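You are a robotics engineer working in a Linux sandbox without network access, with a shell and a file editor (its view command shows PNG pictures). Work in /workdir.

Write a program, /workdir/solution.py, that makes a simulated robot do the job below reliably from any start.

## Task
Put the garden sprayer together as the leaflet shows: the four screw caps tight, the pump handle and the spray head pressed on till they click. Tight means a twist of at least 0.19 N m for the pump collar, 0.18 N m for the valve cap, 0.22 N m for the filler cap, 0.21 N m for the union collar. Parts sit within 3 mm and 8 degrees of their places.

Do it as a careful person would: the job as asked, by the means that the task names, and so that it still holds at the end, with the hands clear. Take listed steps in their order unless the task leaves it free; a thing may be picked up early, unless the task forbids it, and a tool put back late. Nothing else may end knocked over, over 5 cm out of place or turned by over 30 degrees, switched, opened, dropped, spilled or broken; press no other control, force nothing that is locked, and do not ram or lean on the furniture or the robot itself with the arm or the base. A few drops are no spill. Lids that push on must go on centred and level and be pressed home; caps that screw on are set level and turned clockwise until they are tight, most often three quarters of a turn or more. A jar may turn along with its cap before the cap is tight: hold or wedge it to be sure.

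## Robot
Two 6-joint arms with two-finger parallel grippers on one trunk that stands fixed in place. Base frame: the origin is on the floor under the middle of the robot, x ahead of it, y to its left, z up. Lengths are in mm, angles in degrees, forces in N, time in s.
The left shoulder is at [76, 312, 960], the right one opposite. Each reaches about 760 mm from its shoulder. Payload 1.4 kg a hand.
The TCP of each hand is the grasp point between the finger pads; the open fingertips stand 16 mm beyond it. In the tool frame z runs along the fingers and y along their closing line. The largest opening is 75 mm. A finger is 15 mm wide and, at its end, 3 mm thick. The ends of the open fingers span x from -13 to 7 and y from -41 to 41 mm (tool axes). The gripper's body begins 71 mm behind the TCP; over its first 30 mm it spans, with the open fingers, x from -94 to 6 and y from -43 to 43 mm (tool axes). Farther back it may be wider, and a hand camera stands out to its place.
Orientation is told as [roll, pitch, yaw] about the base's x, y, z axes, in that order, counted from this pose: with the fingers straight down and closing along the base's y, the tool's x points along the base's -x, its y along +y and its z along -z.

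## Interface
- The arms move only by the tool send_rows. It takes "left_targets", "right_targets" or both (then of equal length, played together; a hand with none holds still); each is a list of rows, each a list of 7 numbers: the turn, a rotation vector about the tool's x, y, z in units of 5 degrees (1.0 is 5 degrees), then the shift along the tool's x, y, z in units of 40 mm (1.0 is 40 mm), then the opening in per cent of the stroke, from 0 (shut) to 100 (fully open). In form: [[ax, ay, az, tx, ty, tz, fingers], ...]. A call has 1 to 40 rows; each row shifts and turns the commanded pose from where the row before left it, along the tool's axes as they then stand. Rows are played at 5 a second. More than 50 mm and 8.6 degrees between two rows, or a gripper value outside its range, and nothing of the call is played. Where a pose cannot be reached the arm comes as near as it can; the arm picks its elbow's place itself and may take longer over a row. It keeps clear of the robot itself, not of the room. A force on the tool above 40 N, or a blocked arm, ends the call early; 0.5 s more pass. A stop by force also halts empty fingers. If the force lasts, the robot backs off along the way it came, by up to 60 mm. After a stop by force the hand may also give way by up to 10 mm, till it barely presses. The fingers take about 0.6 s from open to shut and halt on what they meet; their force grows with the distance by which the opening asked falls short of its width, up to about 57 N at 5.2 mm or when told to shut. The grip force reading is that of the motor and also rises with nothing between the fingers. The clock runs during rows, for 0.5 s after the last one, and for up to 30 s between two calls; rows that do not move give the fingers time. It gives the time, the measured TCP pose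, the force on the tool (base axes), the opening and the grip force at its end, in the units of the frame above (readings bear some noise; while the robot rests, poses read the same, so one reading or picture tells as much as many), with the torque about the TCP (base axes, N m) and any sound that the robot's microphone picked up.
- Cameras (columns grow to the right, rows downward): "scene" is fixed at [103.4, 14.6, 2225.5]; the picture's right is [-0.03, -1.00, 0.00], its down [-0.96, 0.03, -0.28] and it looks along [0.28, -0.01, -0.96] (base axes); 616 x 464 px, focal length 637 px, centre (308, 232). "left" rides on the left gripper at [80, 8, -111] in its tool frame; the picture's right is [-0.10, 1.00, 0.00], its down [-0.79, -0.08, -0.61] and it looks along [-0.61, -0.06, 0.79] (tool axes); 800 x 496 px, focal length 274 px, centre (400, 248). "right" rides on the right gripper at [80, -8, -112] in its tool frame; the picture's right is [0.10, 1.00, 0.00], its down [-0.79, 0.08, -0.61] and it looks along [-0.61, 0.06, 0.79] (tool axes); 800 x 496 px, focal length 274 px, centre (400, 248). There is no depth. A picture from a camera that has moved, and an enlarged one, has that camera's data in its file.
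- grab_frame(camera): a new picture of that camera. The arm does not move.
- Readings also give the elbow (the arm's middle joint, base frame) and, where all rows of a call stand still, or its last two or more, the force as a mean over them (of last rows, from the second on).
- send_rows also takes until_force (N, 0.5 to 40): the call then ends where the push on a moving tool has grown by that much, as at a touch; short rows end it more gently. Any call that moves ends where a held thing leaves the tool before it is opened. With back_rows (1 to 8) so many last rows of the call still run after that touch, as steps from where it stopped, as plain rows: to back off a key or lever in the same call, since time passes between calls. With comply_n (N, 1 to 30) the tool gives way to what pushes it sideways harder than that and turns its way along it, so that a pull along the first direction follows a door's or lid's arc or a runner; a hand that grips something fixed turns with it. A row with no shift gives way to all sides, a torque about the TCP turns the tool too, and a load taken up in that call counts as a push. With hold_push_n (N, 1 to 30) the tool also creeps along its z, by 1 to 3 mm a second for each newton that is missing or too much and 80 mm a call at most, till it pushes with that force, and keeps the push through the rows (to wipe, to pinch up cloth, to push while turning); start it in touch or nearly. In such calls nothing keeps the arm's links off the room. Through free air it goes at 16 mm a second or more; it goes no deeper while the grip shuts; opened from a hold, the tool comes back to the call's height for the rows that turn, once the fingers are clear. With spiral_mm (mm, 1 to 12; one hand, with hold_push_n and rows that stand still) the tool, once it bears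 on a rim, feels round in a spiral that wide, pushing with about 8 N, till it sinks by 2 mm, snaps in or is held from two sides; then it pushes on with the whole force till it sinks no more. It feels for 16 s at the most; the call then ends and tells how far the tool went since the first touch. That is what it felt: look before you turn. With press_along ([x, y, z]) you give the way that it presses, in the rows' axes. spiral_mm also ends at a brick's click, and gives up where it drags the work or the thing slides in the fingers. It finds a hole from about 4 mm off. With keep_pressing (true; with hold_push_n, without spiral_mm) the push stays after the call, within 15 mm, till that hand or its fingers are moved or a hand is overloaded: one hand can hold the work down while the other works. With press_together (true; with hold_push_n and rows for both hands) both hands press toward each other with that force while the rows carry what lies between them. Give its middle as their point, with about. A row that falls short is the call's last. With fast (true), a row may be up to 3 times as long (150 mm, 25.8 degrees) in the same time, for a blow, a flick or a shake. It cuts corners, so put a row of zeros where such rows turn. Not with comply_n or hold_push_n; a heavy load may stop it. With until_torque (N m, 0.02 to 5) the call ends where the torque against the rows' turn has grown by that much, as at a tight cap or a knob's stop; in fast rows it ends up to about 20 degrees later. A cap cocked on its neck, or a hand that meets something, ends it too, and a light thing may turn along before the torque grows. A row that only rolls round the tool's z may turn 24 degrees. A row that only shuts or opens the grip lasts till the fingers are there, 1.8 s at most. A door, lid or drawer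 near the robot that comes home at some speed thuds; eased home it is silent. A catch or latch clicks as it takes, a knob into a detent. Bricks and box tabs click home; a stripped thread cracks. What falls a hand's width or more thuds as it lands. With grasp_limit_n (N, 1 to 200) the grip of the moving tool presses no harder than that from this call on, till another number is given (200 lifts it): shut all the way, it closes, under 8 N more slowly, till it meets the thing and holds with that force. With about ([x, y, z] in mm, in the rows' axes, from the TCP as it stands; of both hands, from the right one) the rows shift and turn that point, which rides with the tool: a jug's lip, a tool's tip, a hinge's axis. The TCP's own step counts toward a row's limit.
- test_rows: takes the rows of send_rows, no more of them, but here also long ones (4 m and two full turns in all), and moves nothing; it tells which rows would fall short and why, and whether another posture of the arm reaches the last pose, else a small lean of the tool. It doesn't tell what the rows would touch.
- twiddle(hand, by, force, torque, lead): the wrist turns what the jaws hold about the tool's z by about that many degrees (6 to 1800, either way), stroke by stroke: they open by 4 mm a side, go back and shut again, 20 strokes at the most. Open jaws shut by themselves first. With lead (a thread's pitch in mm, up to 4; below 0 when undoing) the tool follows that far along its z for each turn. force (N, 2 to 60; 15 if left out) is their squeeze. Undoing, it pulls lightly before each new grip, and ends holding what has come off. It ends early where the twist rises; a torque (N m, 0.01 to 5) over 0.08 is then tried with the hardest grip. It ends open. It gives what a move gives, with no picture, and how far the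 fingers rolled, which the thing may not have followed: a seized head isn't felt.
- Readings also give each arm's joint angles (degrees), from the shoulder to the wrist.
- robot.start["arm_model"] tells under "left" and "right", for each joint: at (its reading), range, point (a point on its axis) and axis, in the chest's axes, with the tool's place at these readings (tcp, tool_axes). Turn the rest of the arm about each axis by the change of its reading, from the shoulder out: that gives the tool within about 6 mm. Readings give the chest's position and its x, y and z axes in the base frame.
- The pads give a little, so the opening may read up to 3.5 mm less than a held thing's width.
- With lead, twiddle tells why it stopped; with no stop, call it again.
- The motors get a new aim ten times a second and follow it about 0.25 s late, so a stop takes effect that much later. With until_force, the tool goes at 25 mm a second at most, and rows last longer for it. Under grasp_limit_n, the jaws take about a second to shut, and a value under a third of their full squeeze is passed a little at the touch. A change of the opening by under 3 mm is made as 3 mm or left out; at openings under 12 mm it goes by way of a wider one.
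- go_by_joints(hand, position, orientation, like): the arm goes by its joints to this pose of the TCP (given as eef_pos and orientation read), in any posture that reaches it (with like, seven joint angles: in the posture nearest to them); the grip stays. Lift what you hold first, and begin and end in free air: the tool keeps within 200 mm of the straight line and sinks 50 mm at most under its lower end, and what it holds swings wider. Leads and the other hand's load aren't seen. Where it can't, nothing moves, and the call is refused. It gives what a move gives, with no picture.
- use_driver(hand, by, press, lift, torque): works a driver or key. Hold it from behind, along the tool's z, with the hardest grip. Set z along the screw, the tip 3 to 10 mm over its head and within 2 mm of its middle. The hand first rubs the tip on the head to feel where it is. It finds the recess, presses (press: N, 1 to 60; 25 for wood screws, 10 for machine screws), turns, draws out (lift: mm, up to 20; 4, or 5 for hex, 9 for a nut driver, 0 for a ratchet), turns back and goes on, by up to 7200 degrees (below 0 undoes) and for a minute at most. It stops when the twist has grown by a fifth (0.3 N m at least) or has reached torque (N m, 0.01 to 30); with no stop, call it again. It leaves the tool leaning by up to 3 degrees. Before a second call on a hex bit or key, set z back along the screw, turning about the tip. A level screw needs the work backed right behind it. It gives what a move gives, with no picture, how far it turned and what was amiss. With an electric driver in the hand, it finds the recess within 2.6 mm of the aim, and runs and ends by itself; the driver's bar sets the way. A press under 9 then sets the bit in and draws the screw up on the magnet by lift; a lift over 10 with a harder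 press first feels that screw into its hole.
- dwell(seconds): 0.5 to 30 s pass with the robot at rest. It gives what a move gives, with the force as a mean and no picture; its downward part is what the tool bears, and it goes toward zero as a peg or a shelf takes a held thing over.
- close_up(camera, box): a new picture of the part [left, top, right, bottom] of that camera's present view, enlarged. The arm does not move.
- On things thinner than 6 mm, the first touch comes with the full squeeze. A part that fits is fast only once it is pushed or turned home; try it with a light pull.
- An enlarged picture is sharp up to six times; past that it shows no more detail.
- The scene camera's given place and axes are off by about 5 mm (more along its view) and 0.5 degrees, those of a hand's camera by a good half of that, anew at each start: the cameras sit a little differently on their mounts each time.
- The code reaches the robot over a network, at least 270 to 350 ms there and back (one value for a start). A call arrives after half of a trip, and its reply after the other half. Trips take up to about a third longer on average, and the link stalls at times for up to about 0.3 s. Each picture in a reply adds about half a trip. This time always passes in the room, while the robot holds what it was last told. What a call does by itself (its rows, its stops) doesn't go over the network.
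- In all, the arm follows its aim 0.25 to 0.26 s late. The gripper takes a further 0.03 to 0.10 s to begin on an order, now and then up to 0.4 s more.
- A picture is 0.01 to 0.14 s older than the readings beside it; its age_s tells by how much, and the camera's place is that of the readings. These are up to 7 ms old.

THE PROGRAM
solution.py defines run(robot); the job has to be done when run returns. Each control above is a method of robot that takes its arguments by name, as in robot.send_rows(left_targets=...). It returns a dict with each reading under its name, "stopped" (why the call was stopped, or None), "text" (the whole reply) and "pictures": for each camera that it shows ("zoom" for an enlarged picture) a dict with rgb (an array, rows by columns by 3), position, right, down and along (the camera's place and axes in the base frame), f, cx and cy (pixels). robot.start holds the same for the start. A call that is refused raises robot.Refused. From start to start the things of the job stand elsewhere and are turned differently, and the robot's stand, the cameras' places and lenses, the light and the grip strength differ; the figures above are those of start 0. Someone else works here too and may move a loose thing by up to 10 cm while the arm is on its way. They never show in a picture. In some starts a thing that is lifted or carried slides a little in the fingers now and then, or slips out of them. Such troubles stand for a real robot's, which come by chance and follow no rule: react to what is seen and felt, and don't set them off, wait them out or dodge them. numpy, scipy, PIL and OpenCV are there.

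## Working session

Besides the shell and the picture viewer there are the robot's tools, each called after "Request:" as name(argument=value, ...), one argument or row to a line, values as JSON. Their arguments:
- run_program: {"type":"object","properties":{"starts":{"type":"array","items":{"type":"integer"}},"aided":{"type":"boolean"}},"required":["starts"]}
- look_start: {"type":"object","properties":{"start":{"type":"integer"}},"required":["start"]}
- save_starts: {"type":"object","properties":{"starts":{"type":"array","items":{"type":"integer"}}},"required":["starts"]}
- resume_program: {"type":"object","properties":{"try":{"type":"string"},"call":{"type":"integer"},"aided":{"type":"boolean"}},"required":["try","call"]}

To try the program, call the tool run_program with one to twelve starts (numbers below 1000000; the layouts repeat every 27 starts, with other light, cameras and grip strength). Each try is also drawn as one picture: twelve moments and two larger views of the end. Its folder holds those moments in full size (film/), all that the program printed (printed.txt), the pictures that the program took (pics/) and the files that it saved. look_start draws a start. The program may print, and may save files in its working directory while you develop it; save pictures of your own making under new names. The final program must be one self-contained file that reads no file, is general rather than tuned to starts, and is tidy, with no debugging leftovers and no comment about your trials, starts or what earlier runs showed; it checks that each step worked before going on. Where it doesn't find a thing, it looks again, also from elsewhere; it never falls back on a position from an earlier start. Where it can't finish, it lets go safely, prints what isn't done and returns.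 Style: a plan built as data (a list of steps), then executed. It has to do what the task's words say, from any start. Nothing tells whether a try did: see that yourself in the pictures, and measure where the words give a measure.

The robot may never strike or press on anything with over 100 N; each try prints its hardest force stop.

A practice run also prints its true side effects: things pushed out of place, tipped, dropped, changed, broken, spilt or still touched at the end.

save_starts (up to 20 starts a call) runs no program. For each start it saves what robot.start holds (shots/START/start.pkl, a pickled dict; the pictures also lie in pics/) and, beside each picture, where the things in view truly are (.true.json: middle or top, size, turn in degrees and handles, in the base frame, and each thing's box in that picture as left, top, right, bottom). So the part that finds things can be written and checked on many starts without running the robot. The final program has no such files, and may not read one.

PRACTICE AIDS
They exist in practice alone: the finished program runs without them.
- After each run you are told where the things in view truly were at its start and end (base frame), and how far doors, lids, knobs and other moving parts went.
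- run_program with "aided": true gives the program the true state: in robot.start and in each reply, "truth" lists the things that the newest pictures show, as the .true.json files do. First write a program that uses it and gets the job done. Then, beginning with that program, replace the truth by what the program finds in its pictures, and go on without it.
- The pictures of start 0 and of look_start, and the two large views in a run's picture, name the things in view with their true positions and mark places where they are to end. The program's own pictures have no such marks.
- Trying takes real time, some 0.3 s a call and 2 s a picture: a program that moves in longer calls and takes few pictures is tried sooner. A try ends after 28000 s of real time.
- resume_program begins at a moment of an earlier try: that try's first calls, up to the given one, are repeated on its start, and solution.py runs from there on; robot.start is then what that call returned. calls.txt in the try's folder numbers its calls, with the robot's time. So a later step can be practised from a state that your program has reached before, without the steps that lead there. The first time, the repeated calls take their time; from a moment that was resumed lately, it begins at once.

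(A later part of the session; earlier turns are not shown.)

```bash
cd /workdir; cat src/f_shapes.py src/g_arm.py
```

```text
from e_calib import *

# --------------------------------------------------------------------------------------
# The bench, in its own frame
# --------------------------------------------------------------------------------------

TABLE, BOARD, TANK_TOP = 750.0, 762.0, 837.7
BOARD_X, BOARD_Y = (-214.6, 300.0), (-319.7, 319.7)
NECKS = {"pump": (0.0, 0.0), "valve": (42.0, 76.0), "filler": (-30.0, 76.0), "union": (0.0, -76.0)}


def block(xs, ys, zs, rounding=0.0):
    return Hull(box(xs, ys, zs, rounding))


def post(x, y, radius, low, high):
    return Lathe([(0, low), (radius, low), (radius, high), (0, high)], pose([x, y, 0]))


def bored_block(xs, ys, top, holes):
    """A block on the board that stands for one with holes, given as (x, y, radius)."""
    rims = [[(x + r * np.cos(a), y + r * np.sin(a), top) for a in (turn, turn + np.pi / 8)]
            for x, y, r in holes for turn in np.arange(16) * np.pi / 8]
    return [block(xs, ys, (BOARD, top)), Lines(rims, UP, CREASE)]


def neck(name, radius, top, inside):
    outline = [(inside[-1][0], 832), (radius, 832), (radius, top - 1.2), (radius - 1.2, top)]
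    return Lathe(outline + [(r, top - depth) for r, depth in inside], pose([*NECKS[name], 0]))


def make_bench():
    lean = np.radians(30.0)
    sheet = pose([104.5, -0.25, 766.1], np.column_stack(
        [[0, -1, 0], [np.sin(lean), 0, np.cos(lean)], [-np.cos(lean), 0, np.sin(lean)]]))
    rows = (8.7, 95.6, 183.4, 270.5)
    frames = ([[(u, rows[0], 0), (u, rows[3], 0)] for u in (-201, -101, 201)]
              + [[(u, rows[1], 0), (u, rows[3], 0)] for u in (0, 101)]
              + [[(50.5, rows[0], 0), (50.5, rows[1], 0)]]
              + [[(-201, v, 0), (201, v, 0)] for v in rows])
    prop = [(x, y, z) for y in (-205, 205) for x, z in ((112, BOARD), (330, BOARD), (256, 1022))]
    return [
        Thing("tank", [block((-70, 70), (-105, 105), (BOARD, TANK_TOP), 9.0)]),
        Thing("necks", [neck("pump", 23.3, 855, [(21, 0), (21, 3), (16.85, 3)]),
                        neck("valve", 11.5, 855, [(9.2, 0), (8.1, 1.1)]),
                        neck("filler", 17.5, 853, [(15, 0), (13.8, 1.2)]),
                        neck("union", 11.5, 855, [(7.05, 0), (5.55, 1.5)])]),
        Thing("leaflet", [block((-210.1, 210.1), (1.6, 301.6), (-0.5, 0)), Lines(frames, UP, PRINTED)], sheet),
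        Thing("stands", bored_block((32.2, 87.8), (171, 292.7), 779.9, [(60, 195, 13.3), (60, 265, 17)])
              + [block((42.4, 77.6), (-266.8, -173.6), (BOARD, 771.5)),
                 block((47.4, 72.6), (-202.6, -177.6), (771.5, 796))]),
        Thing("cleats", [block((-84.8, -71), (-69.7, 69.7), (BOARD, 785.6))]
              + [block((-39.8, 39.8), (side * 106, side * 120), (BOARD, 785.6)) for side in (1, -1)]),
        Thing("pegs", [block((-165, -135), (93, 123), (BOARD, 772)),
                       post(-149.6, 58.5, 3, BOARD, 773), post(-47, -205, 3, BOARD, 773)], crisp=False),
        Thing("board", [block(BOARD_X, BOARD_Y, (TABLE, BOARD))]),
        Thing("table", [block((-400, 500), (-900, 900), (600, TABLE))], crisp=False),
        Thing("prop", [Hull(prop)], crisp=False),
    ]


def make_surroundings(bench):
    """Room to keep out of: the robot's stand, and what lies on the tables beside the board."""
    return Thing("surroundings", [block((-400 - bench[0], 170 - bench[0]), (-900, 900), (0, 905)),
                                  block((-400, 500), (500, 900), (TABLE, 830)),
                                  block((-400, 500), (-900, -500), (TABLE, 800)),
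                                  block((0, 500), (-900, -520), (TABLE, 1080))], crisp=False)


# --------------------------------------------------------------------------------------
# The sprayer's parts. Each has its origin at its foot and its z up, as it is when fitted.
# --------------------------------------------------------------------------------------


def cap_outline(radius, height, inner, hole, chamfer=1.2):
    return [(inner, 0), (radius, 0), (radius, height - chamfer), (radius - chamfer, height),
            (hole, height), (hole, height - 4), (inner, height - 4)]


OUTLINES = {
    "sieve": [(0, 0), (11.1, 0), (13.1, 2), (13.1, 34.3), (17.1, 34.3), (17.1, 43), (10.2, 43), (10.2, 4), (0, 4)],
    "seal": [(16.9, 0), (20.3, 0), (20.3, 12), (16.9, 12)],
    "pin": [(0, 0), (7.5, 0), (7.5, 6), (3, 6), (3, 47.1), (2.1, 48), (0, 48)],
    "dip tube": [(0, 0), (4, 0), (5, 1), (5, 86.2), (11, 86.2), (11, 99), (7.6, 99), (6.4, 97.8), (6.4, 88), (0, 88)],
    "spring": [(4.3, 0), (6.2, 0), (6.2, 19.7), (4.3, 19.7)],
    "barrel": [(0, 0), (14, 0), (16.2, 2.2), (16.2, 84.2), (22.9, 84.2), (22.9, 92.8), (14.4, 92.8), (13, 91.4),
               (13, 5), (0, 5)],
    "riser": [(0, 0), (5, 0), (6, 1), (6, 10.2), (10.6, 10.2), (10.6, 13.2), (9.8, 14), (5.5, 14), (5.5, 61),
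              (4.3, 62.2), (0, 62.2)],
    "rod": [(0, 0), (11.3, 0), (12.4, 1.1), (12.4, 10), (4.9, 10), (4.9, 139), (3.9, 140), (0, 140)],
    "bush": [(5.4, 0), (12.45, 0), (12.45, 8.3), (18.9, 8.3), (18.9, 17), (5.4, 17)],
    "filler cap": cap_outline(21.95, 24.1, 18.2, 0, 1.4),
    "valve cap": cap_outline(15.9, 26.1, 12.2, 3.5, 1.0),
    "union collar": cap_outline(16.45, 32.4, 12.2, 6.2, 1.0),
    "pump collar": cap_outline(28.85, 43, 24.2, 7.4),
    "handle": [(0, 18), (5.2, 18), (5.2, 1.5), (6.7, 0), (11.95, 0), (11.95, 16.8), (19.6, 16.8), (21.95, 19.1),
               (21.95, 26.1), (17.95, 30.1), (0, 30.1)],
    "head": [(0, 20), (5.8, 20), (5.8, 1.5), (7.3, 0), (13, 0), (13, 39), (10, 42.1), (0, 42.1)],
}
NOZZLE = [(0, 8), (6.05, 8), (6.05, 50.2), (7.9, 50.2), (7.9, 61.1), (5, 64.1), (0, 64.1)]
NOZZLE_PLACE = axis_pose([0, 0, 29.1], [1, 0, 0])


class Part(Thing):
    """A part of the sprayer. Its state is "lost", "loose", "held" or "fitted"."""

    def __init__(self, name):
        solids = [Lathe(OUTLINES[name])]
        self.round = name != "head"
        super().__init__(name, solids if self.round else solids + [Lathe(NOZZLE, NOZZLE_PLACE)])
        self.state, self.known, self.home = "lost", False, None
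        self.crispness = 0.35 if name == "spring" else 0.52
        self.height, self.radius = solids[0].high, solids[0].radius
        self.skin = np.concatenate([solid.surface(4.0) for solid in self.solids])
        self.middle = (self.skin.min(0) + self.skin.max(0)) / 2
        self.size = np.linalg.norm(self.skin - self.middle, axis=1).max()

    def play(self):
        """The ways in which it may sit off its place when it is fitted."""
        return twists(self.pose[:3, 3], [0.6, 0.6, 0.3], [0.6, 0.6, 0])

    @property
    def centre(self):
        return apply(self.pose, self.middle)

    @property
    def axis(self):
        return self.pose[:3, 2]


# --------------------------------------------------------------------------------------
# The hand, in the tool's frame
# --------------------------------------------------------------------------------------

STROKE = 75.0


def finger_section(z):
    """The back and front x of a finger at a height, and its inner and outer y from the pad."""
    back = np.interp(-z, [-16, -13, 20, 38, 50, 66], [-6, -7, -40, -62, -88, -96])
    return back, 8.0, max(0.0, -z / 25), np.interp(-z, [-16, 15, 56], [2.8, 6.5, 24.5])


def finger_balls():
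    balls = []
    for z in (14.6, 11, 7, 2, -4, -11, -19, -28, -39, -52):
        back, front, inner, outer = finger_section(z)
        radius = (outer - inner) / 2
        count = 2 + int((front - back - 2 * radius) / max(4.5, 1.5 * radius))
        balls += [(x, inner + radius, z, radius) for x in np.linspace(back + radius, front - radius, count)]
    return np.array(balls + [(x, 14, -65, 11) for x in (-86, -65, -44, -23, -2)])


FINGER_BALLS = finger_balls()
PALM_BALLS = np.array([(x, y, -79, 14) for x in np.linspace(-84, -4, 5) for y in np.linspace(-31, 31, 4)]
                      + [(-44, 0, z, 32) for z in (-108, -135, -162, -188)] + [(-84, 0, -100, 22)]
                      + [(x, 0, -124, 12) for x in (0, 20, 40, 60)] + [(85, 0, -122, 25)], float)


def hand_balls(opening):
    """Balls (x, y, z, radius) that fill the hand."""
    finger = FINGER_BALLS + [0, opening / 2, 0, 0]
    return np.vstack([finger, finger * [1, -1, 1, 1], PALM_BALLS])


def hand_solids(opening):
    def piece(side, heights):
        return Hull([(x, side * (opening / 2 + y), z) for z in heights
                     for x in finger_section(z)[:2] for y in finger_section(z)[2:]])
    return ([piece(side, heights) for side in (1, -1) for heights in ((13.5, -15), (-15, -38), (-38, -56, -72))]
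            + [block((-96, 9), (-44, 44), (-90, -65)), post(-44, 0, 31, -200, -88), block((0, 100), (-18, 18), (-140, -116))])


def finger_outline(opening):
    """The fingers' edges that the hand's own camera sees against the background."""
    lines = [[(7.7, 2.15, 9.8), (8.4, 5.97, -14.2)], [(8.5, 9.23, -23.2), (9.7, 20.73, -53.2)],
             [(6.7, 0.2, 12.8), (6.7, 2.0, 12.8)]]
    if opening > 50:
        lines.append([(-8.3, -0.33, 9.8), (-45.3, 2.49, -26.2)])
    lines = np.array(lines) + [0, opening / 2, 0]
    return Thing("fingers", [Lines(np.vstack([lines, lines * [1, -1, 1]]), [1, 0, 0], OUTLINE)])
from f_shapes import *
from hooks import log, draw, S  #D

# --------------------------------------------------------------------------------------
# One arm: its readings, its rows and its camera
# --------------------------------------------------------------------------------------


class Trouble(Exception):
    """A step did not go as it should."""


def camera_pose(picture):
    axes = np.column_stack([picture["right"], picture["down"], picture["along"]])
    return pose(picture["position"], Rotation.from_matrix(axes).as_matrix())


class Arm:
    """Poses given to an arm and told by it are true ones, in the bench's frame.

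    Friction keeps each motor short of its aim by a band, on the side that it came from, the
    load adds a lag, and the link trails the motor by the gear's play. The arm keeps track of
    all three, and aims beyond the posture that is wanted.
    """

    BANDS = np.array([0.04, 0.11, 0.09, 0.66, 0.51, 0.50])
    BANDS_PER_LEAN = np.array([0, 0.0043, 0, 0, 0, 0])
    PLAY = np.array([0.12, 0.06, 0.02, 0.01, 0.075, 0.045])

    def __init__(self, robot, side, bench):
        self.robot, self.side = robot, side
        start = robot.start
        self.chain = Chain(start["arm_model"][side], np.array(start["chest position"], float))
        self.read(start)
        self.angles = self.motors
        self.first_picture = start["pictures"][side]
        self.mount = inv(self.told) @ camera_pose(self.first_picture)
        self.calibration = Calibration(self.chain, self.mount, bench)
        self.aim, self.lag, self.unsure = self.angles.copy(), np.zeros(6), 9.0
        self.asked, self.heard, self.adrift = STROKE, "", True
        self.load, self.in_hand = None, np.eye(4)
        self.nudge = np.eye(4)

    def read(self, reply):
        def mine(name):
            return np.array(reply[f"{self.side}_{name}"], float)
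        turn = Rotation.from_euler("xyz", mine("orientation"), degrees=True).as_matrix()
        self.told = pose(mine("eef_pos"), turn @ TOOL_DOWN)
        self.motors = self.chain.angles(self.told)
        self.opening = float(mine("gripper_width"))
        self.joint_readings = mine("joint angles").tolist()
        self.force, self.moment = mine("contact_force"), mine("moment")

    # ---- where it is

    def tools(self, angles):
        return self.nudge @ self.calibration.camera(angles) @ inv(self.mount)

    @property
    def tool(self):
        return self.tools(self.angles)

    @property
    def camera(self):
        return self.tool @ self.mount

    def postures(self, tools):
        """Angles for an array of tool poses, and how far each is from the arm's limits."""
        flanges = inv(self.nudge) @ np.asarray(tools) @ self.mount @ inv(self.calibration.mount())
        return self.calibration.postures(flanges)

    def posture(self, tool):
        return self.postures(tool[None])[0][0]

    def locate(self, camera):
        """Takes the camera's pose as seen, for the moves near the present posture."""
        self.nudge = camera @ inv(self.calibration.camera(self.angles))
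        if self.load:
            self.load.pose = self.tool @ self.in_hand

    def hold(self, place):
        """Takes the load's pose as seen."""
        self.load.pose, self.in_hand = place, inv(self.tool) @ place

    def link_balls(self, angles):
        """Balls that fill the links, for an array of postures."""
        joints = self.chain.frames(angles + self.calibration.values[:6])[0]
        joints = joints + self.calibration.values[6:9] - self.calibration.bench
        balls = [np.concatenate([joints[:, link] + share * (joints[:, link + 1] - joints[:, link]),
                                 np.full((len(joints), 1), radius)], 1)
                 for link, shares, radius in ((1, (0.3, 0.55, 0.8), 55), (2, np.linspace(0, 1, 7), 46), (3, (0.5,), 42))
                 for share in shares]
        return np.stack(balls, 1)

    def balls(self, angles, opening):
        """Balls that fill the hand and the links, for an array of postures."""
        hand, tools = hand_balls(opening), self.tools(angles)
        centres = hand[:, :3] @ np.swapaxes(tools[:, :3, :3], 1, 2) + tools[:, None, :3, 3]
        hands = np.concatenate([centres, np.broadcast_to(hand[:, 3:], centres.shape[:2] + (1,))], 2)
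        return np.concatenate([hands, self.link_balls(angles)], 1)

    def blinds(self, angles=None, opening=None):
        """The hand and the links, as things that hide others."""
        angles = self.angles if angles is None else angles
        links = self.link_balls(angles[None])[0, :, :3]
        tubes = [Lathe([(0, -35), (38, -35), (38, length + 35), (0, length + 35)], axis_pose(a, b - a))
                 for a, b in ((links[0], links[3]), (links[3], links[9]), (links[9], links[10]))
                 for length in [np.linalg.norm(b - a)]]
        solids = hand_solids(self.opening if opening is None else opening)
        return [Thing("hand", solids, self.tools(angles), crisp=False), Thing("links", tubes, crisp=False)]

    # ---- moving

    def bands(self, angles):
        return self.BANDS + self.BANDS_PER_LEAN * max(angles[1], 0)

    def aims(self, postures, openings):
        """Aims that take the joints through the postures, with the fingers' openings.

        Also tells in which sense each joint moves last, and from where.
        """
        aims, widths, now, sense, origin = [self.aim], [], self.angles, np.zeros(6), self.angles
        for wanted, opening in zip(postures, openings):
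            aim = aims[-1]
            if wanted is not None:
                moved = np.abs(wanted - now) > 0.02 + 0.15 * self.BANDS
                origin = np.where(moved & (np.sign(wanted - now) != sense), now, origin)
                sense, now = np.where(moved, np.sign(wanted - now), sense), np.where(moved, wanted, now)
                aim = now + self.lag + (self.bands(now) + self.PLAY) * sense
            distance, turn = gap(*self.chain.tool(np.array([aims[-1], aim])))
            count = 1 + int(max(distance / 42, turn / 7.5))
            aims += list(np.linspace(aims[-1], aim, count + 1)[1:])
            widths += [opening] * count
        return np.array(aims), widths, sense, origin

    def play(self, postures, openings=None, touching=False, **options):
        """Moves through the postures; None holds still. Tells why it was stopped, if it was."""
        openings = [self.asked] * len(postures) if openings is None else openings
        aims, widths, sense, origin = self.aims(postures, openings)
        tools = self.chain.tool(aims)
        steps = np.linalg.inv(tools[:-1]) @ tools[1:]
        rows = np.column_stack([np.degrees(rotvec(steps[:, :3, :3])) / 5, steps[:, :3, 3] / 40,
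                                100 * np.clip(np.array(widths) / STROKE, 0, 1)]).round(7)
        before, self.heard = self.told, ""
        for first in range(0, len(rows), 40):
            reply = self.robot.send_rows(**{self.side + "_targets": rows[first:first + 40].tolist()}, **options)
            self.read(reply)
            self.heard += reply["text"]
            halted = reply["stopped"] or ("out of reach" in reply["text"] and "out of reach")
            if halted:
                break
        S["data"].append((self.side, aims[-1], self.motors, self.force, self.moment, self.lag, reply["stopped"]))  #D
        self.angles = np.clip(origin, self.motors - self.PLAY, self.motors + self.PLAY)
        if self.load:
            self.load.pose = self.tool @ self.in_hand
        self.aim, self.asked = aims[-1], widths[-1]
        if halted:
            self.aim, self.adrift = self.motors + self.lag, True
        elif not touching and sense.any():
            self.learn_lag(sense, gap(before, self.told)[0])
        return halted

    def learn_lag(self, sense, distance):
        """Each move ends with some scatter, so the lag is averaged over those at one place.

        A stop resets the robot's commanded pose; the next free move shows where that lies.
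        """
        behind, bands = self.aim - self.motors - self.lag, self.bands(self.motors)
        surplus = behind - np.where(sense, bands * sense, np.clip(behind, -bands, bands))
        if self.adrift or np.abs(surplus).max() > 1.5:
            self.aim, self.adrift = self.aim - surplus, True
            return
        self.unsure += 0.03 + (distance / 60) ** 2 + 4 * (np.abs(surplus).max() > 0.8)
        gain = self.unsure / (self.unsure + 1)
        self.lag, self.unsure = np.clip(self.lag + gain * surplus, -1.2, 1.2), gain

    def resync(self):
        """Sets the robot's commanded pose anew, to where the arm is."""
        turn = Rotation.from_matrix(self.told[:3, :3] @ TOOL_DOWN).as_euler("xyz", degrees=True)
        aim = self.motors
        try:
            self.read(self.robot.go_by_joints(hand=self.side, position=self.told[:3, 3].tolist(),
                                              orientation=turn.tolist(), like=self.joint_readings))
        except self.robot.Refused as refusal:
            log("resync refused", refusal)  #D
            return
        self.aim, self.lag, self.unsure, self.adrift = aim, np.zeros(6), 9.0, False

    def line(self, tool, pace, start=None):
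        """Postures along the straight line to a tool pose, pace mm apart at the most."""
        start = self.tool if start is None else start
        distance, turn = gap(start, tool)
        count = 1 + int(max(distance / pace, turn / min(6.0, pace / 2)))
        postures, slack = self.postures([blend(start, tool, (i + 1) / count) for i in range(count)])
        if slack.min() < -0.5:
            raise Trouble(f"the {self.side} arm can't reach that far")
        return list(postures)

    def slide(self, tool, pace=10.0, **options):
        return self.play(self.line(tool, pace) + [None], **options)

    def approach(self, tool, run_up, point=None, within=0.8, tries=4):
        """Comes to a pose by a run-up, again and again till a point of it is near enough.

        The joints' friction is then alike each time, and the same when the move goes on.
        """
        point = tool[:3, 3] if point is None else point
        for _ in range(tries):
            start = shifted(tool, run_up)
            self.play(self.line(start, 7.0) + self.line(tool, 3.5, start) + [None])
            miss = apply(self.tool @ inv(tool), point) - point
            log("   approach", miss, gap(self.tool, tool)[1], self.aim - self.motors)  #D
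            if np.linalg.norm(miss * [1, 1, 0.5]) < within:
                return

    def grip(self, opening, **options):
        return self.play([None] * 2, [opening] * 2, **options)

    # ---- looking

    def look(self, point=None, field=None, others=()):
        """A view: the whole picture, or one that shows field mm (its height) round a point."""
        if point is None:
            picture = self.robot.grab_frame(camera=self.side)["pictures"][self.side]
        else:
            whole = View(self.first_picture, self.camera)
            middle, depth = whole.project(point)
            size = whole.size * np.clip(field * whole.f / depth / whole.size[1], 1 / 6, 1)
            corner = np.clip(middle - size / 2, 0, whole.size - size)
            frame = [int(v) for v in (*corner, *(corner + size))]
            picture = self.robot.close_up(camera=self.side, box=frame)["pictures"]["zoom"]
        view = View(picture, self.camera, self.blinds() + list(others))
        for blind in view.blinds:
            eye = apply(inv(blind.pose), view.eye[None])
            blind.solids = [solid for solid in blind.solids if solid.distance(eye)[0] > 15]
        return view
```

```bash
cd /workdir; cat src/h_cell.py src/hooks.py
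```

```text
from g_arm import *
from scipy.spatial.distance import cdist
from hooks import log, draw  #D

# --------------------------------------------------------------------------------------
# The workcell: both arms at the bench, the room that they have, and what they see
# --------------------------------------------------------------------------------------


def search(views, things, ways, members, others=(), count=4000):
    """Finds things from far off. The members (the views, or the things) move in the given ways."""
    random = np.random.default_rng(0)
    cameras_move = views[0] in members
    edges = [[Edges(view, thing, list(things) + list(others), 14 if cameras_move else 9)
              for thing in things if thing.crisp] for view in views]
    edges = [(view, group) for view, group in zip(views, edges) if sum(map(len, group))]
    centre = members[0].pose[:3, 3]
    guesses = random.normal(size=(count, ways.shape[1])) * 1.1
    for blur, keep, jitter in ((7, 60, 0.25), (3.5, 20, 0.1), (2, 2, 0)):
        moves = moves_of((-1 if cameras_move else 1) * guesses @ ways.T, centre)
        scores = sum(likeness(view, group, moves, blur) / len(edges) for view, group in edges)
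        best = guesses[np.argsort(0.002 * np.sum(guesses ** 2, 1) - scores)[:keep]]
        guesses = np.vstack([best] + [best + jitter * random.normal(size=best.shape) * random.random((keep, 1))
                                      for _ in range(1500 // keep)])
    move = moves_of(best[:1] @ ways.T, centre)[0]
    for member in members:
        member.pose = move @ member.pose


def find_bench(robot):
    """Where the tank stands in the base frame, from the scene camera."""
    picture = robot.start["pictures"]["scene"]
    for _ in range(3):
        best = 0.0, None
        for x, y in ((x, y) for y in (-70, 60, -200, 190) for x in (540, 440, 640)):
            things = make_bench()
            view = View(picture, shifted(camera_pose(picture), [-x, -y, 0]))
            search([view], things, twists(view.eye, [40, 50, 0], 0), [view])
            fit = Fit([view], things, [([view], twists(view.eye, 10, 0.5))], (12, 6), step=4)
            best = max(best, (fit.support()[0], view), key=lambda found: found[0])
            if best[0] > 0.7:
                break
        if best[0] > 0.35:
            centre = np.array([0, 0, TANK_TOP])
            return (apply(camera_pose(picture) @ inv(best[1].pose), centre) - centre) * [1, 1, 0]
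        picture = robot.grab_frame(camera="scene")["pictures"]["scene"]
    raise Trouble("the sprayer's bench isn't in sight")


class Cell:
    APART = 30.0

    def __init__(self, robot):
        origin = find_bench(robot)
        self.bench = make_bench()
        self.surroundings = make_surroundings(origin)
        self.parts = {name: Part(name) for name in OUTLINES}
        self.arms = [Arm(robot, side, origin) for side in ("left", "right")]
        self.unseen = Thing("unseen", [block((-260, 200), (-480, 480), (TABLE, 905))], crisp=False)
        self.random = np.random.default_rng(1)

    def other(self, arm):
        return self.arms[arm is self.arms[0]]

    def things(self, *without):
        return self.bench + [p for p in self.parts.values() if p.state != "lost" and p not in without]

    # ---- room to move

    def clearance(self, arm, postures, opening=None, load=None, without=(), alone=False, enough=25.0):
        """The room that an arm has in each of the postures, with a load (part, pose in the hand)."""
        postures = np.atleast_2d(postures)
        balls = arm.balls(postures, arm.opening if opening is None else opening)
        if load:
            skin = apply(load[1], load[0].skin[::1 + len(load[0].skin) // 150])
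            tools = arm.tools(postures)
            skin = skin @ np.swapaxes(tools[:, :3, :3], 1, 2) + tools[:, None, :3, 3]
            balls = np.concatenate([np.pad(skin, ((0, 0), (0, 0), (0, 1))), balls], 1)
            without = (*without, load[0])
        centres, radii = balls[..., :3].reshape(-1, 3), balls[..., 3].ravel()
        room = radii + enough
        for thing in self.things(*without) + [self.unseen] * bool(self.unseen):
            room = np.minimum(room, thing.distance(centres, radii + enough))
        hand = np.tile(np.arange(balls.shape[1]) < balls.shape[1] - 11, len(balls))
        room[hand] = np.minimum(room[hand], self.surroundings.distance(centres[hand], radii[hand] + enough))
        room = room - radii
        if not alone:
            other = self.other(arm)
            theirs = other.balls(other.angles[None], other.opening)[0]
            near = np.nonzero(cdist(centres, theirs[-60:, :3]).min(1) < 190)[0]
            apart = (cdist(centres[near], theirs[:, :3]) - theirs[:, 3]).min(1) - radii[near]
            room[near] = np.minimum(room[near], apart - self.APART)
        return room.reshape(len(postures), -1).min(1)

    def between(self, arm, a, b, pace):
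        """Postures from a to b along a straight line of the joints, pace mm apart at the most."""
        tools = arm.chain.tool(np.linspace(a, b, 9))
        length = sum(max(distance, 3 * turn) for distance, turn in map(gap, tools, tools[1:]))
        return np.linspace(a, b, 2 + int(length / pace))[1:]

    def route(self, arm, goal, margin):
        """Corners of a way through free air to a posture, or None."""
        load = (arm.load, arm.in_hand) if arm.load else None
        ends = np.array([arm.angles, goal])
        at_ends = self.clearance(arm, ends, load=load, enough=margin + 1)

        def free(a, b):
            way = self.between(arm, a, b, 12.0)
            away = np.abs(way[:, None] - ends).max(2)
            needed = np.minimum(margin, np.min(at_ends - 1 + 0.8 * away, axis=1))
            return all((self.clearance(arm, way[i::3], load=load, enough=margin + 1) >= needed[i::3]).all()
                       for i in range(min(3, len(way))))

        if free(*ends):
            return [goal]
        trees = [[[ends[0]]], [[goal]]]
        low, high = arm.chain.limits[:, 0] + 6, arm.chain.limits[:, 1] - 6
        low[2] = 12
        for attempt in range(400):
            grown, facing = trees[attempt % 2], trees[1 - attempt % 2]
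            stem = grown[self.random.integers(len(grown))] if attempt > 20 else grown[0]
            shift = self.random.normal(size=3) * 40 + UP * self.random.uniform(0, 120)
            tip = arm.posture(shifted(arm.tools(stem[-1]), shift))
            tip += self.random.random() * (ends[1 - attempt % 2] - tip) * 0.4 * (attempt % 4 > 1)
            tip = np.clip(tip + self.random.normal(size=6) * min(attempt, 60) / 4, low, high)
            if not free(stem[-1], tip):
                continue
            grown.append(stem + [tip])
            for branch in sorted(facing, key=lambda way: np.abs(way[-1] - tip).max())[:2]:
                if free(tip, branch[-1]):
                    corners = (grown[-1] + branch[::-1])[::-1 if attempt % 2 else 1]
                    for i in range(len(corners) - 2, 0, -1):
                        if free(corners[i - 1], corners[i + 1]):
                            del corners[i]
                    return corners[1:]
        return None

    def travel(self, arm, tool, margin=15.0, opening=None):
        """Moves an arm through free air to a pose; the fingers go to the opening at its end."""
        arm.nudge = np.eye(4)
        for _ in range(3):
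            if arm.adrift:
                arm.resync()
            corners = self.route(arm, arm.posture(tool), margin)
            if corners is None:
                raise Trouble(f"the {arm.side} arm has no free way")
            postures = []
            for a, b in zip([arm.angles] + corners, corners):
                count = len(self.between(arm, a, b, 18.0 if arm.load else 26.0)) + 1
                shares = (1 - np.cos(np.linspace(0, np.pi, count + 1)[1:])) / 2
                postures += list(a + shares[:, None] * (b - a)) + [b]
            openings = [arm.asked] * (len(postures) - 1) + [arm.asked if opening is None else opening] * 2
            stopped = arm.play(postures + [None], openings)
            log("travel", arm.side, len(corners), len(postures), np.round(gap(arm.tool, tool), 2), stopped)  #D
            if not stopped and gap(arm.tool, tool)[0] < 10:
                return
        raise Trouble(f"the {arm.side} arm doesn't get where it should")

    def park(self, arm):
        """Takes an arm out of the way, to above its own base."""
        home = np.array([15.0 if arm.side == "left" else -15.0, -5, 100, 60, 0, 0])
        if np.abs(arm.angles - home).max() > 10:
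            self.travel(arm, arm.tools(home))

    # ---- seeing

    def viewpoint(self, arm, target, cost, room=25.0, keep_off=None, sights=None, distances=(220, 400)):
        """A tool pose from which the arm's camera sees the target, with the least cost.

        The cost is a function of the directions of sight, the distances and the postures.
        """
        count, random = 3000, self.random
        bearing, dip = random.uniform(-np.pi, np.pi, count), np.radians(random.uniform(5, 85, count))
        sight = np.column_stack([np.cos(dip) * np.cos(bearing), np.cos(dip) * np.sin(bearing), -np.sin(dip)])
        side = np.column_stack([-np.sin(bearing), np.cos(bearing), 0 * dip])
        cameras = np.stack([side, np.cross(sight, side), sight], -1)
        cameras = (cameras @ rot(np.outer(random.uniform(-0.9, 0.9, count), UP))
                   @ rot(np.column_stack([random.uniform(-0.55, -0.3, count), random.uniform(-0.3, 0.3, count), 0 * dip])))
        distance = random.uniform(*distances, count)
        tools = np.tile(np.eye(4), (count, 1, 1))
        tools[:, :3, :3], tools[:, :3, 3] = cameras, target - sight * distance[:, None]
        tools = tools @ inv(arm.mount)
        postures, slack = arm.postures(tools)
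        costs = cost(sight, distance, postures) + np.abs(postures - arm.angles).max(1) / 300
        sights = np.array([target]) if sights is None else sights
        hiding = self.things() + self.other(arm).blinds() if keep_off is None else keep_off[1]
        best = 0.0, None
        for batch in np.array_split([i for i in np.argsort(costs) if slack[i] > 8][:400], 20):
            if not len(batch):
                break
            for i in batch[self.clearance(arm, postures[batch], alone=keep_off is not None, enough=room + 1) > room]:
                if keep_off and self.nearest(arm, postures[i], keep_off[0]) < room + self.APART:
                    continue
                eye = (tools[i] @ arm.mount)[:3, 3]
                near = sights + 12 * unit(eye - sights)
                seen = 1 - np.any([thing.hides(eye, near) for thing in hiding], axis=0).mean()
                best = max(best, (seen - costs[i] / 4 + 100, tools[i]), key=lambda found: found[0])
                if seen == 1:
                    return best[1]
        return best[1]

    def nearest(self, arm, posture, balls):
        mine = arm.balls(posture[None], arm.opening)[0]
        return (cdist(mine[:, :3], balls[:, :3]) - balls[:, 3] - mine[:, 3:]).min()

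    def landmarks(self):
        return self.bench + [p for p in self.parts.values() if p.state == "fitted" and p.known]

    def fit(self, views, freedoms, reaches, sought=()):
        """Fits to the landmarks, which have some play, and to the sought things."""
        marks = [thing for thing in self.landmarks() if thing not in sought]
        poses = [thing.pose for thing in marks]
        plays = [([t for t in self.bench if t.name not in ("tank", "necks")], twists(UP * BOARD, [0.7, 0.7, 0], [0, 0, 0.3]))]
        plays += [([part], part.play()) for part in marks[len(self.bench):]]
        shown = marks + list(sought)
        fit = Fit(views, shown, freedoms + plays, reaches, [t for t in self.things() if t not in shown])
        for thing, before in zip(marks, poses):
            thing.pose = before
        return fit

    def orient(self, arm):
        """Finds where an arm is by a whole picture, which it hands back."""
        view = arm.look(others=self.other(arm).blinds())
        ways, expected = arm.calibration.doubt(arm.angles), view.pose
        fit = self.fit([view], [([view], ways)], (8, 3, 1.5))
        if fit.support()[0] < 0.55 and fit.support()[1] > 60:
            view.pose = expected
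            ways = np.hstack([ways, twists(view.eye, 5, 0.7)])
            search([view], self.bench, ways, [view])
            fit = self.fit([view], [([view], arm.calibration.doubt(arm.angles) * 2)], (6, 3, 1.5))
        log("  orient", arm.side, fit.support(), gap(expected, view.pose))  #D
        draw(fit)  #D
        if fit.support()[0] < 0.45:
            view.pose = expected
            return view
        arm.calibration.learn(arm.angles, view.pose, fit.knowledge(view))
        arm.locate(view.pose)
        return view

    def observe(self, shots, sought):
        """Takes pictures and finds the cameras in them, then each sought part, then all at once.

        A shot is an arm, a point and the field round it; a sought part comes with its ways.
        """
        arms = [arm for arm, _, _ in shots]
        views = [arm.look(point, field, self.other(arm).blinds()) for arm, point, field in shots]
        cameras = [([view] + [arm.load] * bool(arm.load), twists(view.eye, 0.7, 0.15)) for arm, view in zip(arms, views)]
        self.fit(views, cameras, (2.5, 1.2))
        for part, ways in sought:
            others = self.things(part)
            moves = ways[:3] + np.cross(ways[3:].T, apply(part.pose, part.skin[::20])[:, None]).transpose(0, 2, 1)
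            reach = 2.5 * np.linalg.norm(moves, ord=2, axis=(1, 2)).max()
            if reach > 4:
                search(views, [part], ways, [part], others, 3000)
            Fit(views, [part], [([part], ways * min(1.0, 4 / reach))], (min(reach, 3.5), 1.5), others)
        fit = self.fit(views, cameras + [([part], ways) for part, ways in sought], (1.2, 0.8), [p for p, _ in sought])
        for arm, view in zip(arms, views):
            place = arm.load and arm.load.pose
            arm.locate(view.pose)
            if arm.load:
                arm.hold(place)
        draw(fit)  #D
        return fit

    def calibrate(self, arm):
        """Finds the camera on the hand by the fingers, and the arm at the bench by a few views."""
        middle, seen = np.array([20.0, 0, 830]), []
        for attempt in range(9):
            def cost(sight, distance, postures):
                novelty = sum(np.exp(-np.sum((postures - old)[:, 3:] ** 2, 1) / 2500) for old in seen)
                return novelty + np.abs(sight[:, 2] + 0.75) + np.abs(distance - 330) / 300 + np.maximum(0.4 - sight[:, 0], 0)
            room = 25 if seen else 45
            self.travel(arm, self.viewpoint(arm, middle, cost, room), room - 5, STROKE)
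            if not arm.calibration.mount_sights:
                self.find_fingers(arm)
            view = arm.look(middle, 420, self.other(arm).blinds())
            ways = arm.calibration.doubt(arm.angles)
            search([view], self.bench, ways, [view])
            Fit([view], self.bench, [([view], ways / 2)], (8, 4))
            fit = Fit([view], self.bench, [([view], ways)], (2, 1.2))
            log("calibrate", arm.side, fit.support(), np.round(gap(view.pose, arm.camera), 2))  #D
            draw(fit)  #D
            if fit.support()[0] > 0.5:
                arm.calibration.learn(arm.angles, view.pose, fit.knowledge(view))
                seen.append(arm.angles)
            if len(seen) >= 4 and arm.calibration.mount_sights:
                log(arm.calibration.values)  #D
                return
        raise Trouble(f"the {arm.side} hand's camera doesn't find the bench")

    def find_fingers(self, arm):
        view = arm.look(apply(arm.tool, [0, 0, -15]), 110)
        view.pose, view.blinds = arm.calibration.given_mount, []
        fingers = finger_outline(arm.opening)
        fit = Fit([view], [fingers], [([view], twists(view.eye, 3.0, 0.3))], (7, 3, 1.5, 0.8), step=3)
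        log("fingers", fit.support(), view.eye - arm.calibration.given_mount[:3, 3])  #D
        if fit.support()[0] > 0.75:
            knowledge = fit.knowledge(view)
            scatter = np.array([0.7] * 3 + [0.005] * 3) ** 2
            arm.calibration.learn_mount(view.pose, np.linalg.solve(np.eye(6) + knowledge * scatter, knowledge))
            arm.mount = view.pose
"""Development only: logging and overlays."""
import time, numpy as np, cv2, os
np.set_printoptions(precision=2, suppress=True, linewidth=220, legacy='1.25')
S=dict(t0=time.time(),n=0,calls=0,f=None,draw=True,data=[])
def log(*a):
    if S['f'] is None: S['f']=open('log.txt','a')
    print('[%4.0f %3.0f c%d]'%(time.time()-S['t0'],time.process_time(),S['calls']),*[round(x,2) if isinstance(x,float) else x for x in a],file=S['f'],flush=True)
def draw(fit,tag=''):
    if not S['draw']: return
    ims=[]
    for v in fit.views:
        im=(255*(v.rgb/255.)**.75).astype('u1')
        for g,h in zip(fit.groups,fit.hits):
            if g.view is v:
                for p,k in zip(g.pixels.astype(int),h): im[max(p[1]-1,0):p[1]+1,max(p[0]-1,0):p[0]+1]=(0,255,0) if k else (255,0,255)
        ims.append(cv2.resize(im,(800,496)))
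    ims+=[0*ims[0]]*(len(ims)%2 if len(ims)>1 else 0)
    im=ims[0] if len(ims)==1 else np.vstack([np.hstack(ims[i:i+2]) for i in range(0,len(ims),2)])
    os.makedirs('dbg',exist_ok=True);S['n']+=1
    cv2.imwrite('dbg/%03d.jpg'%S['n'],im[...,::-1],[cv2.IMWRITE_JPEG_QUALITY,88]);log('  pic',S['n'],tag)
class Counted:
    def __init__(s,r): s.r=r;s.start=r.start;s.Refused=r.Refused
    def __getattr__(s,n):
        f=getattr(s.r,n)
        def g(**k):
            S['calls']+=1;r=f(**k);S['last']=r
            odd=[l for l in r.get('text','').split('\n') if l and not l.startswith(('left_','right_','time_s','chest','left joints allow','right joints allow'))]
            if odd and n not in('close_up','grab_frame'): log('  TEXT',' | '.join(odd)[:400])
            return r
        return g
    def __getstate__(s): return {}
    def __setstate__(s,d): pass
```

```bash
cd /workdir; cat src/j_grasp.py src/k_skill.py
```

```text
from h_cell import *

# --------------------------------------------------------------------------------------
# Choosing grasps
# --------------------------------------------------------------------------------------

# The cylinders by which a part may be held: radius, lower and upper end.
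GRIPS = {
    "sieve": [(17.1, 34.3, 43)], "seal": [(20.3, 0, 12)], "pin": [(3, 6, 47)], "dip tube": [(11, 86.8, 99)],
    "spring": [(6.2, 0, 19.7)], "barrel": [(22.9, 84.2, 92.8)], "riser": [(5.5, 14, 61)],
    "rod": [(4.9, 95, 139)], "bush": [(18.9, 8.3, 17)], "filler cap": [(21.95, 0, 22.7)],
    "valve cap": [(15.9, 0, 25)], "union collar": [(16.45, 0, 31.4)], "pump collar": [(28.85, 0, 41.8)],
    "handle": [(21.95, 19.1, 26.1)], "head": [(13, 0, 39), (6.05, 15, 50)],
}
TILTS = (-120, -105, -90, -75, -60, -45, -30, -15, 0, 10, 20, 28, 35, 42, 50, 60, 70, 80, 90, 105, 120, 135)
YAWS = np.arange(0, 360, 10.0)


def spun(degrees):
    """Turns about z, as an array of poses."""
    poses = np.tile(np.eye(4), (np.size(degrees), 1, 1))
    poses[:, :3, :3] = rot(np.outer(np.radians(degrees), UP))
    return poses


class Grasp:
    """Poses of the tool on a part that differ only by their turn round the cylinder that is held."""

    def __init__(self, zone, radius, low, high, tilt, height, depth):
        axes = tool_axes(0, tilt)
        self.tools = zone @ spun(YAWS) @ pose(UP * height - depth * axes[:, 2], axes)
        self.width, self.tilt, self.point = 2 * radius, tilt, apply(zone, UP * height)
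        line = np.arange(low, high, 0.5) - height
        x, z = line * axes[2, 0], depth + line * axes[2, 2]
        pad = (z < 15) & (z > -12) & (x < 7) & (x > np.minimum(z - 21, -6))
        self.touch = 0.5 * pad.sum()
        self.cost = 6 / max(min(self.touch, 16), 0.1) + abs(tilt - 28) / 100 + (depth - 8) / 20
        self.label = (tilt, round(height, 1), depth, self.touch)  #D


def grasps_of(part):
    grasps = []
    for zone, (radius, low, high) in zip((np.eye(4), NOZZLE_PLACE), GRIPS[part.name]):
        heights = high + np.array([5, 3.5, 2, 0, -2, -4, -7, -11, -16, -24, -32])
        grasps += [Grasp(zone, radius, low, high, tilt, height, depth) for tilt in TILTS
                   for height in heights[heights > low + 2]
                   for depth in ((8, 11, 13.5) if abs(tilt) >= 45 and radius < 14 else (8,))]
    return sorted((grasp for grasp in grasps if grasp.touch >= 4.5), key=lambda grasp: grasp.cost)


class Stop:
    """How an arm takes a part from a pose or leaves it there."""

    def __init__(self, arm, tool, opening, back, cost):
        self.arm, self.tool, self.opening, self.back, self.cost = arm, tool, opening, back, cost


class Planner:
    def __init__(self, cell):
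        self.cell = cell

    def stops(self, arm, part, place, tools, width, rise):
        """The Stop (or None) for each of the tool poses, with the part resting at the place."""
        stops = [None] * len(tools)
        postures, slack = arm.postures(tools)
        slack = np.minimum(slack, arm.postures(shifted(tools, UP * rise))[1])
        keep = np.nonzero((slack > 7) & (tools[:, 2, 2] < 0.3))[0]
        before, part.pose = part.pose, place
        for play in (6.0, 3.5):
            opening = min(width + 2 * play, STROKE)

            def room(indices, shift, without=()):
                at, spare = arm.postures(shifted(tools[indices], np.zeros(3)) + pose_shifts(shift))
                found = self.cell.clearance(arm, at, opening, None, without, alone=True, enough=14.0)
                return np.where(spare > 3, found, -1)

            if not len(keep):
                break
            shut = self.cell.clearance(arm, postures[keep], width, None, [part], alone=True, enough=14.0)
            rooms = np.minimum(room(keep, np.zeros(3)), shut)
            fits = keep[rooms > 1.0]
            rooms = rooms[rooms > 1.0]
            for share in (0.4, 1.0) if len(fits) else ():
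                rooms = np.minimum(rooms, room(fits, UP * rise * share, [part]))
            for lift in (0.6, 0.0, 10.0):
                open_ = np.array([stops[i] is None for i in fits], bool) & (rooms > 1.0)
                if not open_.any():
                    break
                indices, least = fits[open_], rooms[open_]
                backs = 45 * unit(lift * UP - tools[indices, :3, 2])
                for share in (0.12, 0.3, 0.5, 0.75):
                    least = np.minimum(least, room(indices, backs * share))
                far = room(indices, backs)
                for i, back, near, end in zip(indices, backs, least, far):
                    if near > 1.0 and end > 3:
                        cost = (0.8 / min(near, 4) + 3 / min(slack[i], 25) + 1 / min(end, 12) + 0.6 / play
                                + max(75 - postures[i, 2], 0) / 70 + abs(postures[i, 4]) / 300 + abs(postures[i, 5]) / 600)
                        stops[i] = Stop(arm, tools[i], opening, back, cost)
            keep = np.array([i for i in keep if stops[i] is None], int)
        part.pose = before
        return stops

    def transfer(self, part, start, goal, rises, turns=YAWS, arms=None, screwing=False):
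        """The best grasp with its stops for taking a part from start to goal, or None."""
        best, state = (np.inf, None), part.state
        part.state = "loose"
        for grasp in grasps_of(part):
            for arm in arms or self.cell.arms:
                if grasp.cost + 1.15 > best[0]:
                    break
                goals = goal @ grasp.tools if part.round else (goal @ spun(turns)[:, None] @ grasp.tools).reshape(-1, 4, 4)
                if min(arm.postures(tools)[1].max() for tools in (goals, start @ grasp.tools)) < 4:
                    continue
                picks = self.stops(arm, part, start, start @ grasp.tools, grasp.width, rises[0])
                if not any(picks):
                    continue
                puts = self.stops(arm, part, goal, goals, grasp.width, rises[1])
                puts = strokes(puts) if screwing else puts
                pairs = ([(min(filter(None, s), key=lambda stop: stop.cost, default=None) for s in (picks, puts))]
                         if part.round else zip(picks * len(turns), puts))
                for pick, put in pairs:
                    if pick and put and grasp.cost + pick.cost + put.cost < best[0]:
                        best = grasp.cost + pick.cost + put.cost, (grasp, pick, put)
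        part.state = state
        return best[1]


def strokes(stops):
    """Stops from which the hand can go on clockwise through the stops of the next yaws."""
    found = []
    for first, stop in enumerate(stops):
        run = []
        while len(run) < 13 and stops[(first - len(run)) % len(stops)]:
            run.append(stops[(first - len(run)) % len(stops)])
            if len(run) > 3:
                cost = np.mean([s.cost for s in run]) / 2 + max(s.cost for s in run) / 2 + 4 / (len(run) - 1)
                found.append(Stop(stop.arm, stop.tool, min(s.opening for s in run), stop.back, cost))
                found[-1].sweep, found[-1].last = YAWS[len(run) - 1], run[-1]
    return found


def pose_shifts(shifts):
    """What must be added to poses to shift them."""
    added = np.zeros(np.shape(shifts)[:-1] + (4, 4))
    added[..., :3, 3] = shifts
    return added
from j_grasp import *
from hooks import S  #D

# --------------------------------------------------------------------------------------
# Skills
# --------------------------------------------------------------------------------------


class Fitter:
    def __init__(self, robot):
        self.cell = Cell(robot)
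        self.planner = Planner(self.cell)

    # ---- holding

    def close(self, arm, part, width, squeeze=30):
        if part.name == "seal":
            width, squeeze = width / 2 + 1, 12
        arm.grip(0, grasp_limit_n=squeeze)
        log("  gripped", arm.opening, "of", width)  #D
        if not width - 4.5 < arm.opening < width + 1.5:
            raise Trouble(f"the fingers don't hold the {part.name}")

    def pick(self, part, grasp, stop, rise):
        cell, arm = self.cell, stop.arm
        hold = inv(part.pose) @ stop.tool
        cell.travel(arm, shifted(stop.tool, stop.back), opening=stop.opening)
        cell.orient(arm)
        for spread in (3.0, 1.0):
            free = [(part, twists(part.centre, [spread, spread, 0.7], [0.3, 0.3, 0]))]
            before = part.pose
            fit = cell.observe([(arm, part.centre, 2.6 * part.size + 25)], free)
            log("  look", part.name, fit.support(part), part.pose[:3, 3] - before[:3, 3], "nudge", gap(arm.nudge @ arm.tool, arm.tool))  #D
            if spread > 1:
                arm.approach(part.pose @ hold, 10 * unit(stop.back), within=1.2, tries=2)
        if gap(arm.tool, part.pose @ hold)[0] > 1.4:
            arm.approach(part.pose @ hold, 10 * unit(stop.back), within=1.2, tries=3)
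        log("  at grasp", twist_between(part.pose @ hold, arm.tool) * [1, 1, 1, 57, 57, 57])  #D
        self.close(arm, part, grasp.width)
        arm.load, arm.in_hand, part.state = part, inv(arm.tool) @ part.pose, "held"
        arm.in_hand[1, 3] -= apply(arm.in_hand, grasp.point)[1]
        if part.name == "seal":
            line = arm.in_hand[1, :3]
            part.solids[0].place = pose(rotation=np.eye(3) - (1 - (arm.opening + 0.5) / grasp.width) * np.outer(line, line))
        arm.slide(shifted(arm.tool, UP * rise), 6.0)

    def slips(self, arm, scale=1.0):
        """The ways in which a held part may have moved in the fingers."""
        pads = apply(arm.tool, [0, 0, 8])
        return twists(pads, np.array([1.5, 0.4, 1.5]) * scale, np.array([1.2, 3, 1.2]) * scale, arm.tool)

    def let_go(self, arm, stop):
        arm.load.solids[0].place = np.eye(4)
        arm.load = None
        arm.grip(stop.opening)
        arm.slide(shifted(arm.tool, stop.back), 7.0)

    # ---- inserting

    def post_watcher(self, arm, tools, part, places):
        """Takes the other arm to where it sees a part at some places from the side while this one works."""
        cell, watcher = self.cell, self.cell.other(arm)
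        postures = arm.postures(tools)[0]
        busy = arm.balls(postures, STROKE).reshape(-1, 4)
        across = unit(tools[0][:3, 1] * [1, 1, 0])

        def cost(sight, distance, postures):
            return 1.5 * (1 - np.abs(sight @ across)) + np.abs(sight[:, 2] + 0.4) + distance / 600

        hiding = cell.things(part) + arm.blinds(postures[0], arm.opening)[1:]
        around = (part.radius + 3) * np.array([[0, 0, 0], [1, 0, 0], [-1, 0, 0], [0, 1, 0], [0, -1, 0]])
        sights = np.concatenate([place + around + UP * up for place in places for up in (4, 16)])
        cell.travel(watcher, cell.viewpoint(watcher, sights.mean(0), cost, keep_off=(busy, hiding), sights=sights))
        cell.orient(watcher)

    def watch(self, part, neck, sought):
        """Looks with both cameras at a part on or over a neck."""
        low, high = np.array([*NECKS[neck], 835.0]), apply(part.pose, UP * part.height)
        field = max(105.0, np.linalg.norm(high - low) + 30)
        return self.cell.observe([(arm, (low + high) / 2, field) for arm in self.cell.arms], sought)

    def sight(self, arm, step, guide=None, scale=0.5):
        """Finds the held part, and the guide that it is to go onto."""
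        part = arm.load
        for scale in (scale, 2.0, 4.0):
            before, sought = arm.in_hand, [(part, self.slips(arm, scale))]
            if guide:
                guide.pose = guide.home
                sought.append((guide, 1.3 * guide.play()))
            fit = self.watch(part, step.neck, sought)
            log("  sight", fit.support(part), guide and fit.support(guide), "off", part.pose[:3, 3] - [*NECKS[step.neck], 0], "guide", guide and (apply(guide.pose, UP * guide.height)[:2] - NECKS[step.neck]), "lean", np.degrees(swing(part.axis, UP))[:2], "F", arm.force, "hand", apply(arm.in_hand, [0, 0, 0]))  #D
            if fit.shows(part):
                return
            arm.hold(arm.tool @ before)
        raise Trouble(f"the {part.name} isn't seen in the hand")

    def upright_at(self, arm, spot, height):
        """The tool pose that puts the held part upright over a spot, with its foot at a height."""
        foot = arm.load.pose[:3, 3]
        return shifted(turned(arm.tool, swing(arm.load.axis, UP), foot), [*spot[:2], height] - foot)

    def spot(self, step, guide):
        """What the part is to be centred on: the top of a guide, or else the neck."""
        if guide is None:
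            return np.array([*NECKS[step.neck], 0.0])
        guide = self.cell.parts[guide]
        return apply(guide.pose, UP * guide.height) * [1, 1, 0]

    def hover(self, arm, spot, height):
        arm.approach(self.upright_at(arm, spot, height), 9 * UP, spot + UP * height, 0.7)

    def line_up(self, arm, step):
        guide = step.gates[0][1]
        for _ in range(4):
            self.hover(arm, self.spot(step, guide), step.above + 3)
            self.sight(arm, step, self.cell.parts.get(guide))
            miss = np.linalg.norm((arm.load.pose[:3, 3] - self.spot(step, guide))[:2])
            if miss < 0.9 and angle_between(arm.load.axis, UP) < 1.3:
                return

    def wiggle(self, arm, tool, radius):
        """Moves round a pose in a spiral, and back to it."""
        turns = np.linspace(0, 4 * np.pi, 25)
        radii = radius * np.interp(turns, [0, 2 * np.pi, 3.6 * np.pi, 4 * np.pi], [0.3, 0.8, 1, 0])
        tools = [shifted(tool, [r * np.cos(a), r * np.sin(a), 0]) for r, a in zip(radii, turns)]
        arm.play(list(arm.postures(tools)[0]) + [None], touching=True)

    def pass_gate(self, arm, step, height, guide):
        part, spot = arm.load, self.spot(step, guide)
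        if part.pose[2, 3] > height + 12:
            self.hover(arm, spot, height + 3)
        depth = max(height - 5, step.seat - 1)
        tool = self.upright_at(arm, spot, depth)
        arm.slide(tool, 2.5, touching=True)
        for radius in (2.0, 3.2, None):
            self.sight(arm, step)
            if part.pose[2, 3] < height - 0.4 * (height - depth) and angle_between(part.axis, UP) < 3:
                return True
            log(" blocked at", height)  #D
            if radius is None or angle_between(part.axis, UP) > 4:
                return False
            self.wiggle(arm, tool, radius)

    def lower(self, arm, step):
        """Takes the held part down through its gates."""
        self.sight(arm, step, self.cell.parts.get(step.gates[0][1]), 1.5)
        for _ in range(4):
            self.line_up(arm, step)
            if all(self.pass_gate(arm, step, *gate) for gate in step.gates):
                return self.spot(step, step.gates[-1][1])
            arm.slide(shifted(arm.tool, UP * (step.above + 6 - arm.load.pose[2, 3])), 5.0)
        raise Trouble(f"the {arm.load.name} doesn't go in")

    def bring(self, step):
        """Picks a part up and takes it to above its neck."""
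        cell, part = self.cell, self.cell.parts[step.part]
        goal, above = pose([*NECKS[step.neck], step.seat]), step.above - step.seat + 12
        rise = 45 if part.name in ("dip tube", "rod") else 28
        grasp, pick, put = self.planner.transfer(part, part.pose, goal, (rise, above + 5),
                                                 screwing=part.name.endswith(("cap", "collar")))
        arm = pick.arm
        log(part.name, arm.side, grasp.label, pick.cost, put.cost, arm.posture(pick.tool), arm.posture(put.tool), getattr(put, 'sweep', 0))  #D
        cell.park(cell.other(arm))
        self.pick(part, grasp, pick, rise)
        cell.travel(arm, shifted(put.tool, UP * above))
        cell.orient(arm)
        tools = [shifted(put.tool, UP * above), put.tool, shifted(put.tool, put.back)]
        sweep = np.radians(np.arange(20, getattr(put, "sweep", 0) + 20, 20))
        tools = np.array(tools + [turned(put.tool, -angle * UP, goal[:3, 3]) for angle in sweep])
        self.post_watcher(arm, tools, part, [np.array([*NECKS[step.neck], z]) for z in (step.above, step.gates[-1][0])])
        return arm, put

    # ---- screwing

    def swing_round(self, arm, start, spot, first, last, sink=0.0):
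        """Postures that turn the tool clockwise round a spot, from one angle to another."""
        angles = np.linspace(first, last, 2 + int(abs(last - first) / 6))
        return list(arm.postures([shifted(turned(start, -np.radians(a) * UP, spot), -UP * sink * a / 360)
                                  for a in angles[1:]])[0])

    def twist(self, arm, spot):
        """The torque, in N m, that the hand meets against a clockwise turn round a spot."""
        return arm.moment[2] + np.cross(arm.tool[:3, 3] - spot, arm.force)[2] / 1000

    def screw(self, arm, stop, step):
        part, spot = arm.load, np.array([*NECKS[step.neck], 0.0])
        squeeze = 0.55 / (2 * 0.55 * part.radius / 1000)
        start = self.upright_at(arm, spot, part.pose[2, 3])
        height, arm.load, part.state, part.known = part.pose[2, 3], None, "fitted", False
        for stroke in range(30):
            self.close(arm, part, 2 * part.radius, squeeze)
            pressed = shifted(start, -UP * (2.0 if stroke == 0 else 0.5))
            stopped = arm.play(self.swing_round(arm, pressed, spot, 0, stop.sweep, 3.0), touching=True, until_torque=0.25)
            turn = -np.degrees(twist_between(start, arm.tool)[5])
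            log(" stroke", stroke, turn, self.twist(arm, spot), arm.force, S["tr"](part.name))  #D
            if stopped and turn < stop.sweep - 25:
                for _ in range(4):
                    arm.play(self.swing_round(arm, pressed, spot, turn, turn + 6, 3.0), touching=True)
                    turn += 6
                    log("   more", self.twist(arm, spot), arm.force, S["tr"](part.name))  #D
                break
            back = self.swing_round(arm, start, spot, turn, 0)
            arm.play([None] * 2 + back + [None], [stop.opening] * (len(back) + 3))
            sunk = 3.0 * turn / 360
            part.pose = shifted(part.pose, -UP * sunk)
            if stroke % 3 == 0:
                fit = self.watch(part, step.neck, [(part, twists(part.centre, [0.7, 0.7, 1.5], [1.5, 1.5, 0]))])
                log("  cap", fit.support(part), part.pose[:3, 3] - spot, part.axis)  #D
            start, height = shifted(start, UP * (part.pose[2, 3] - height)), part.pose[2, 3]
        arm.load = part
```

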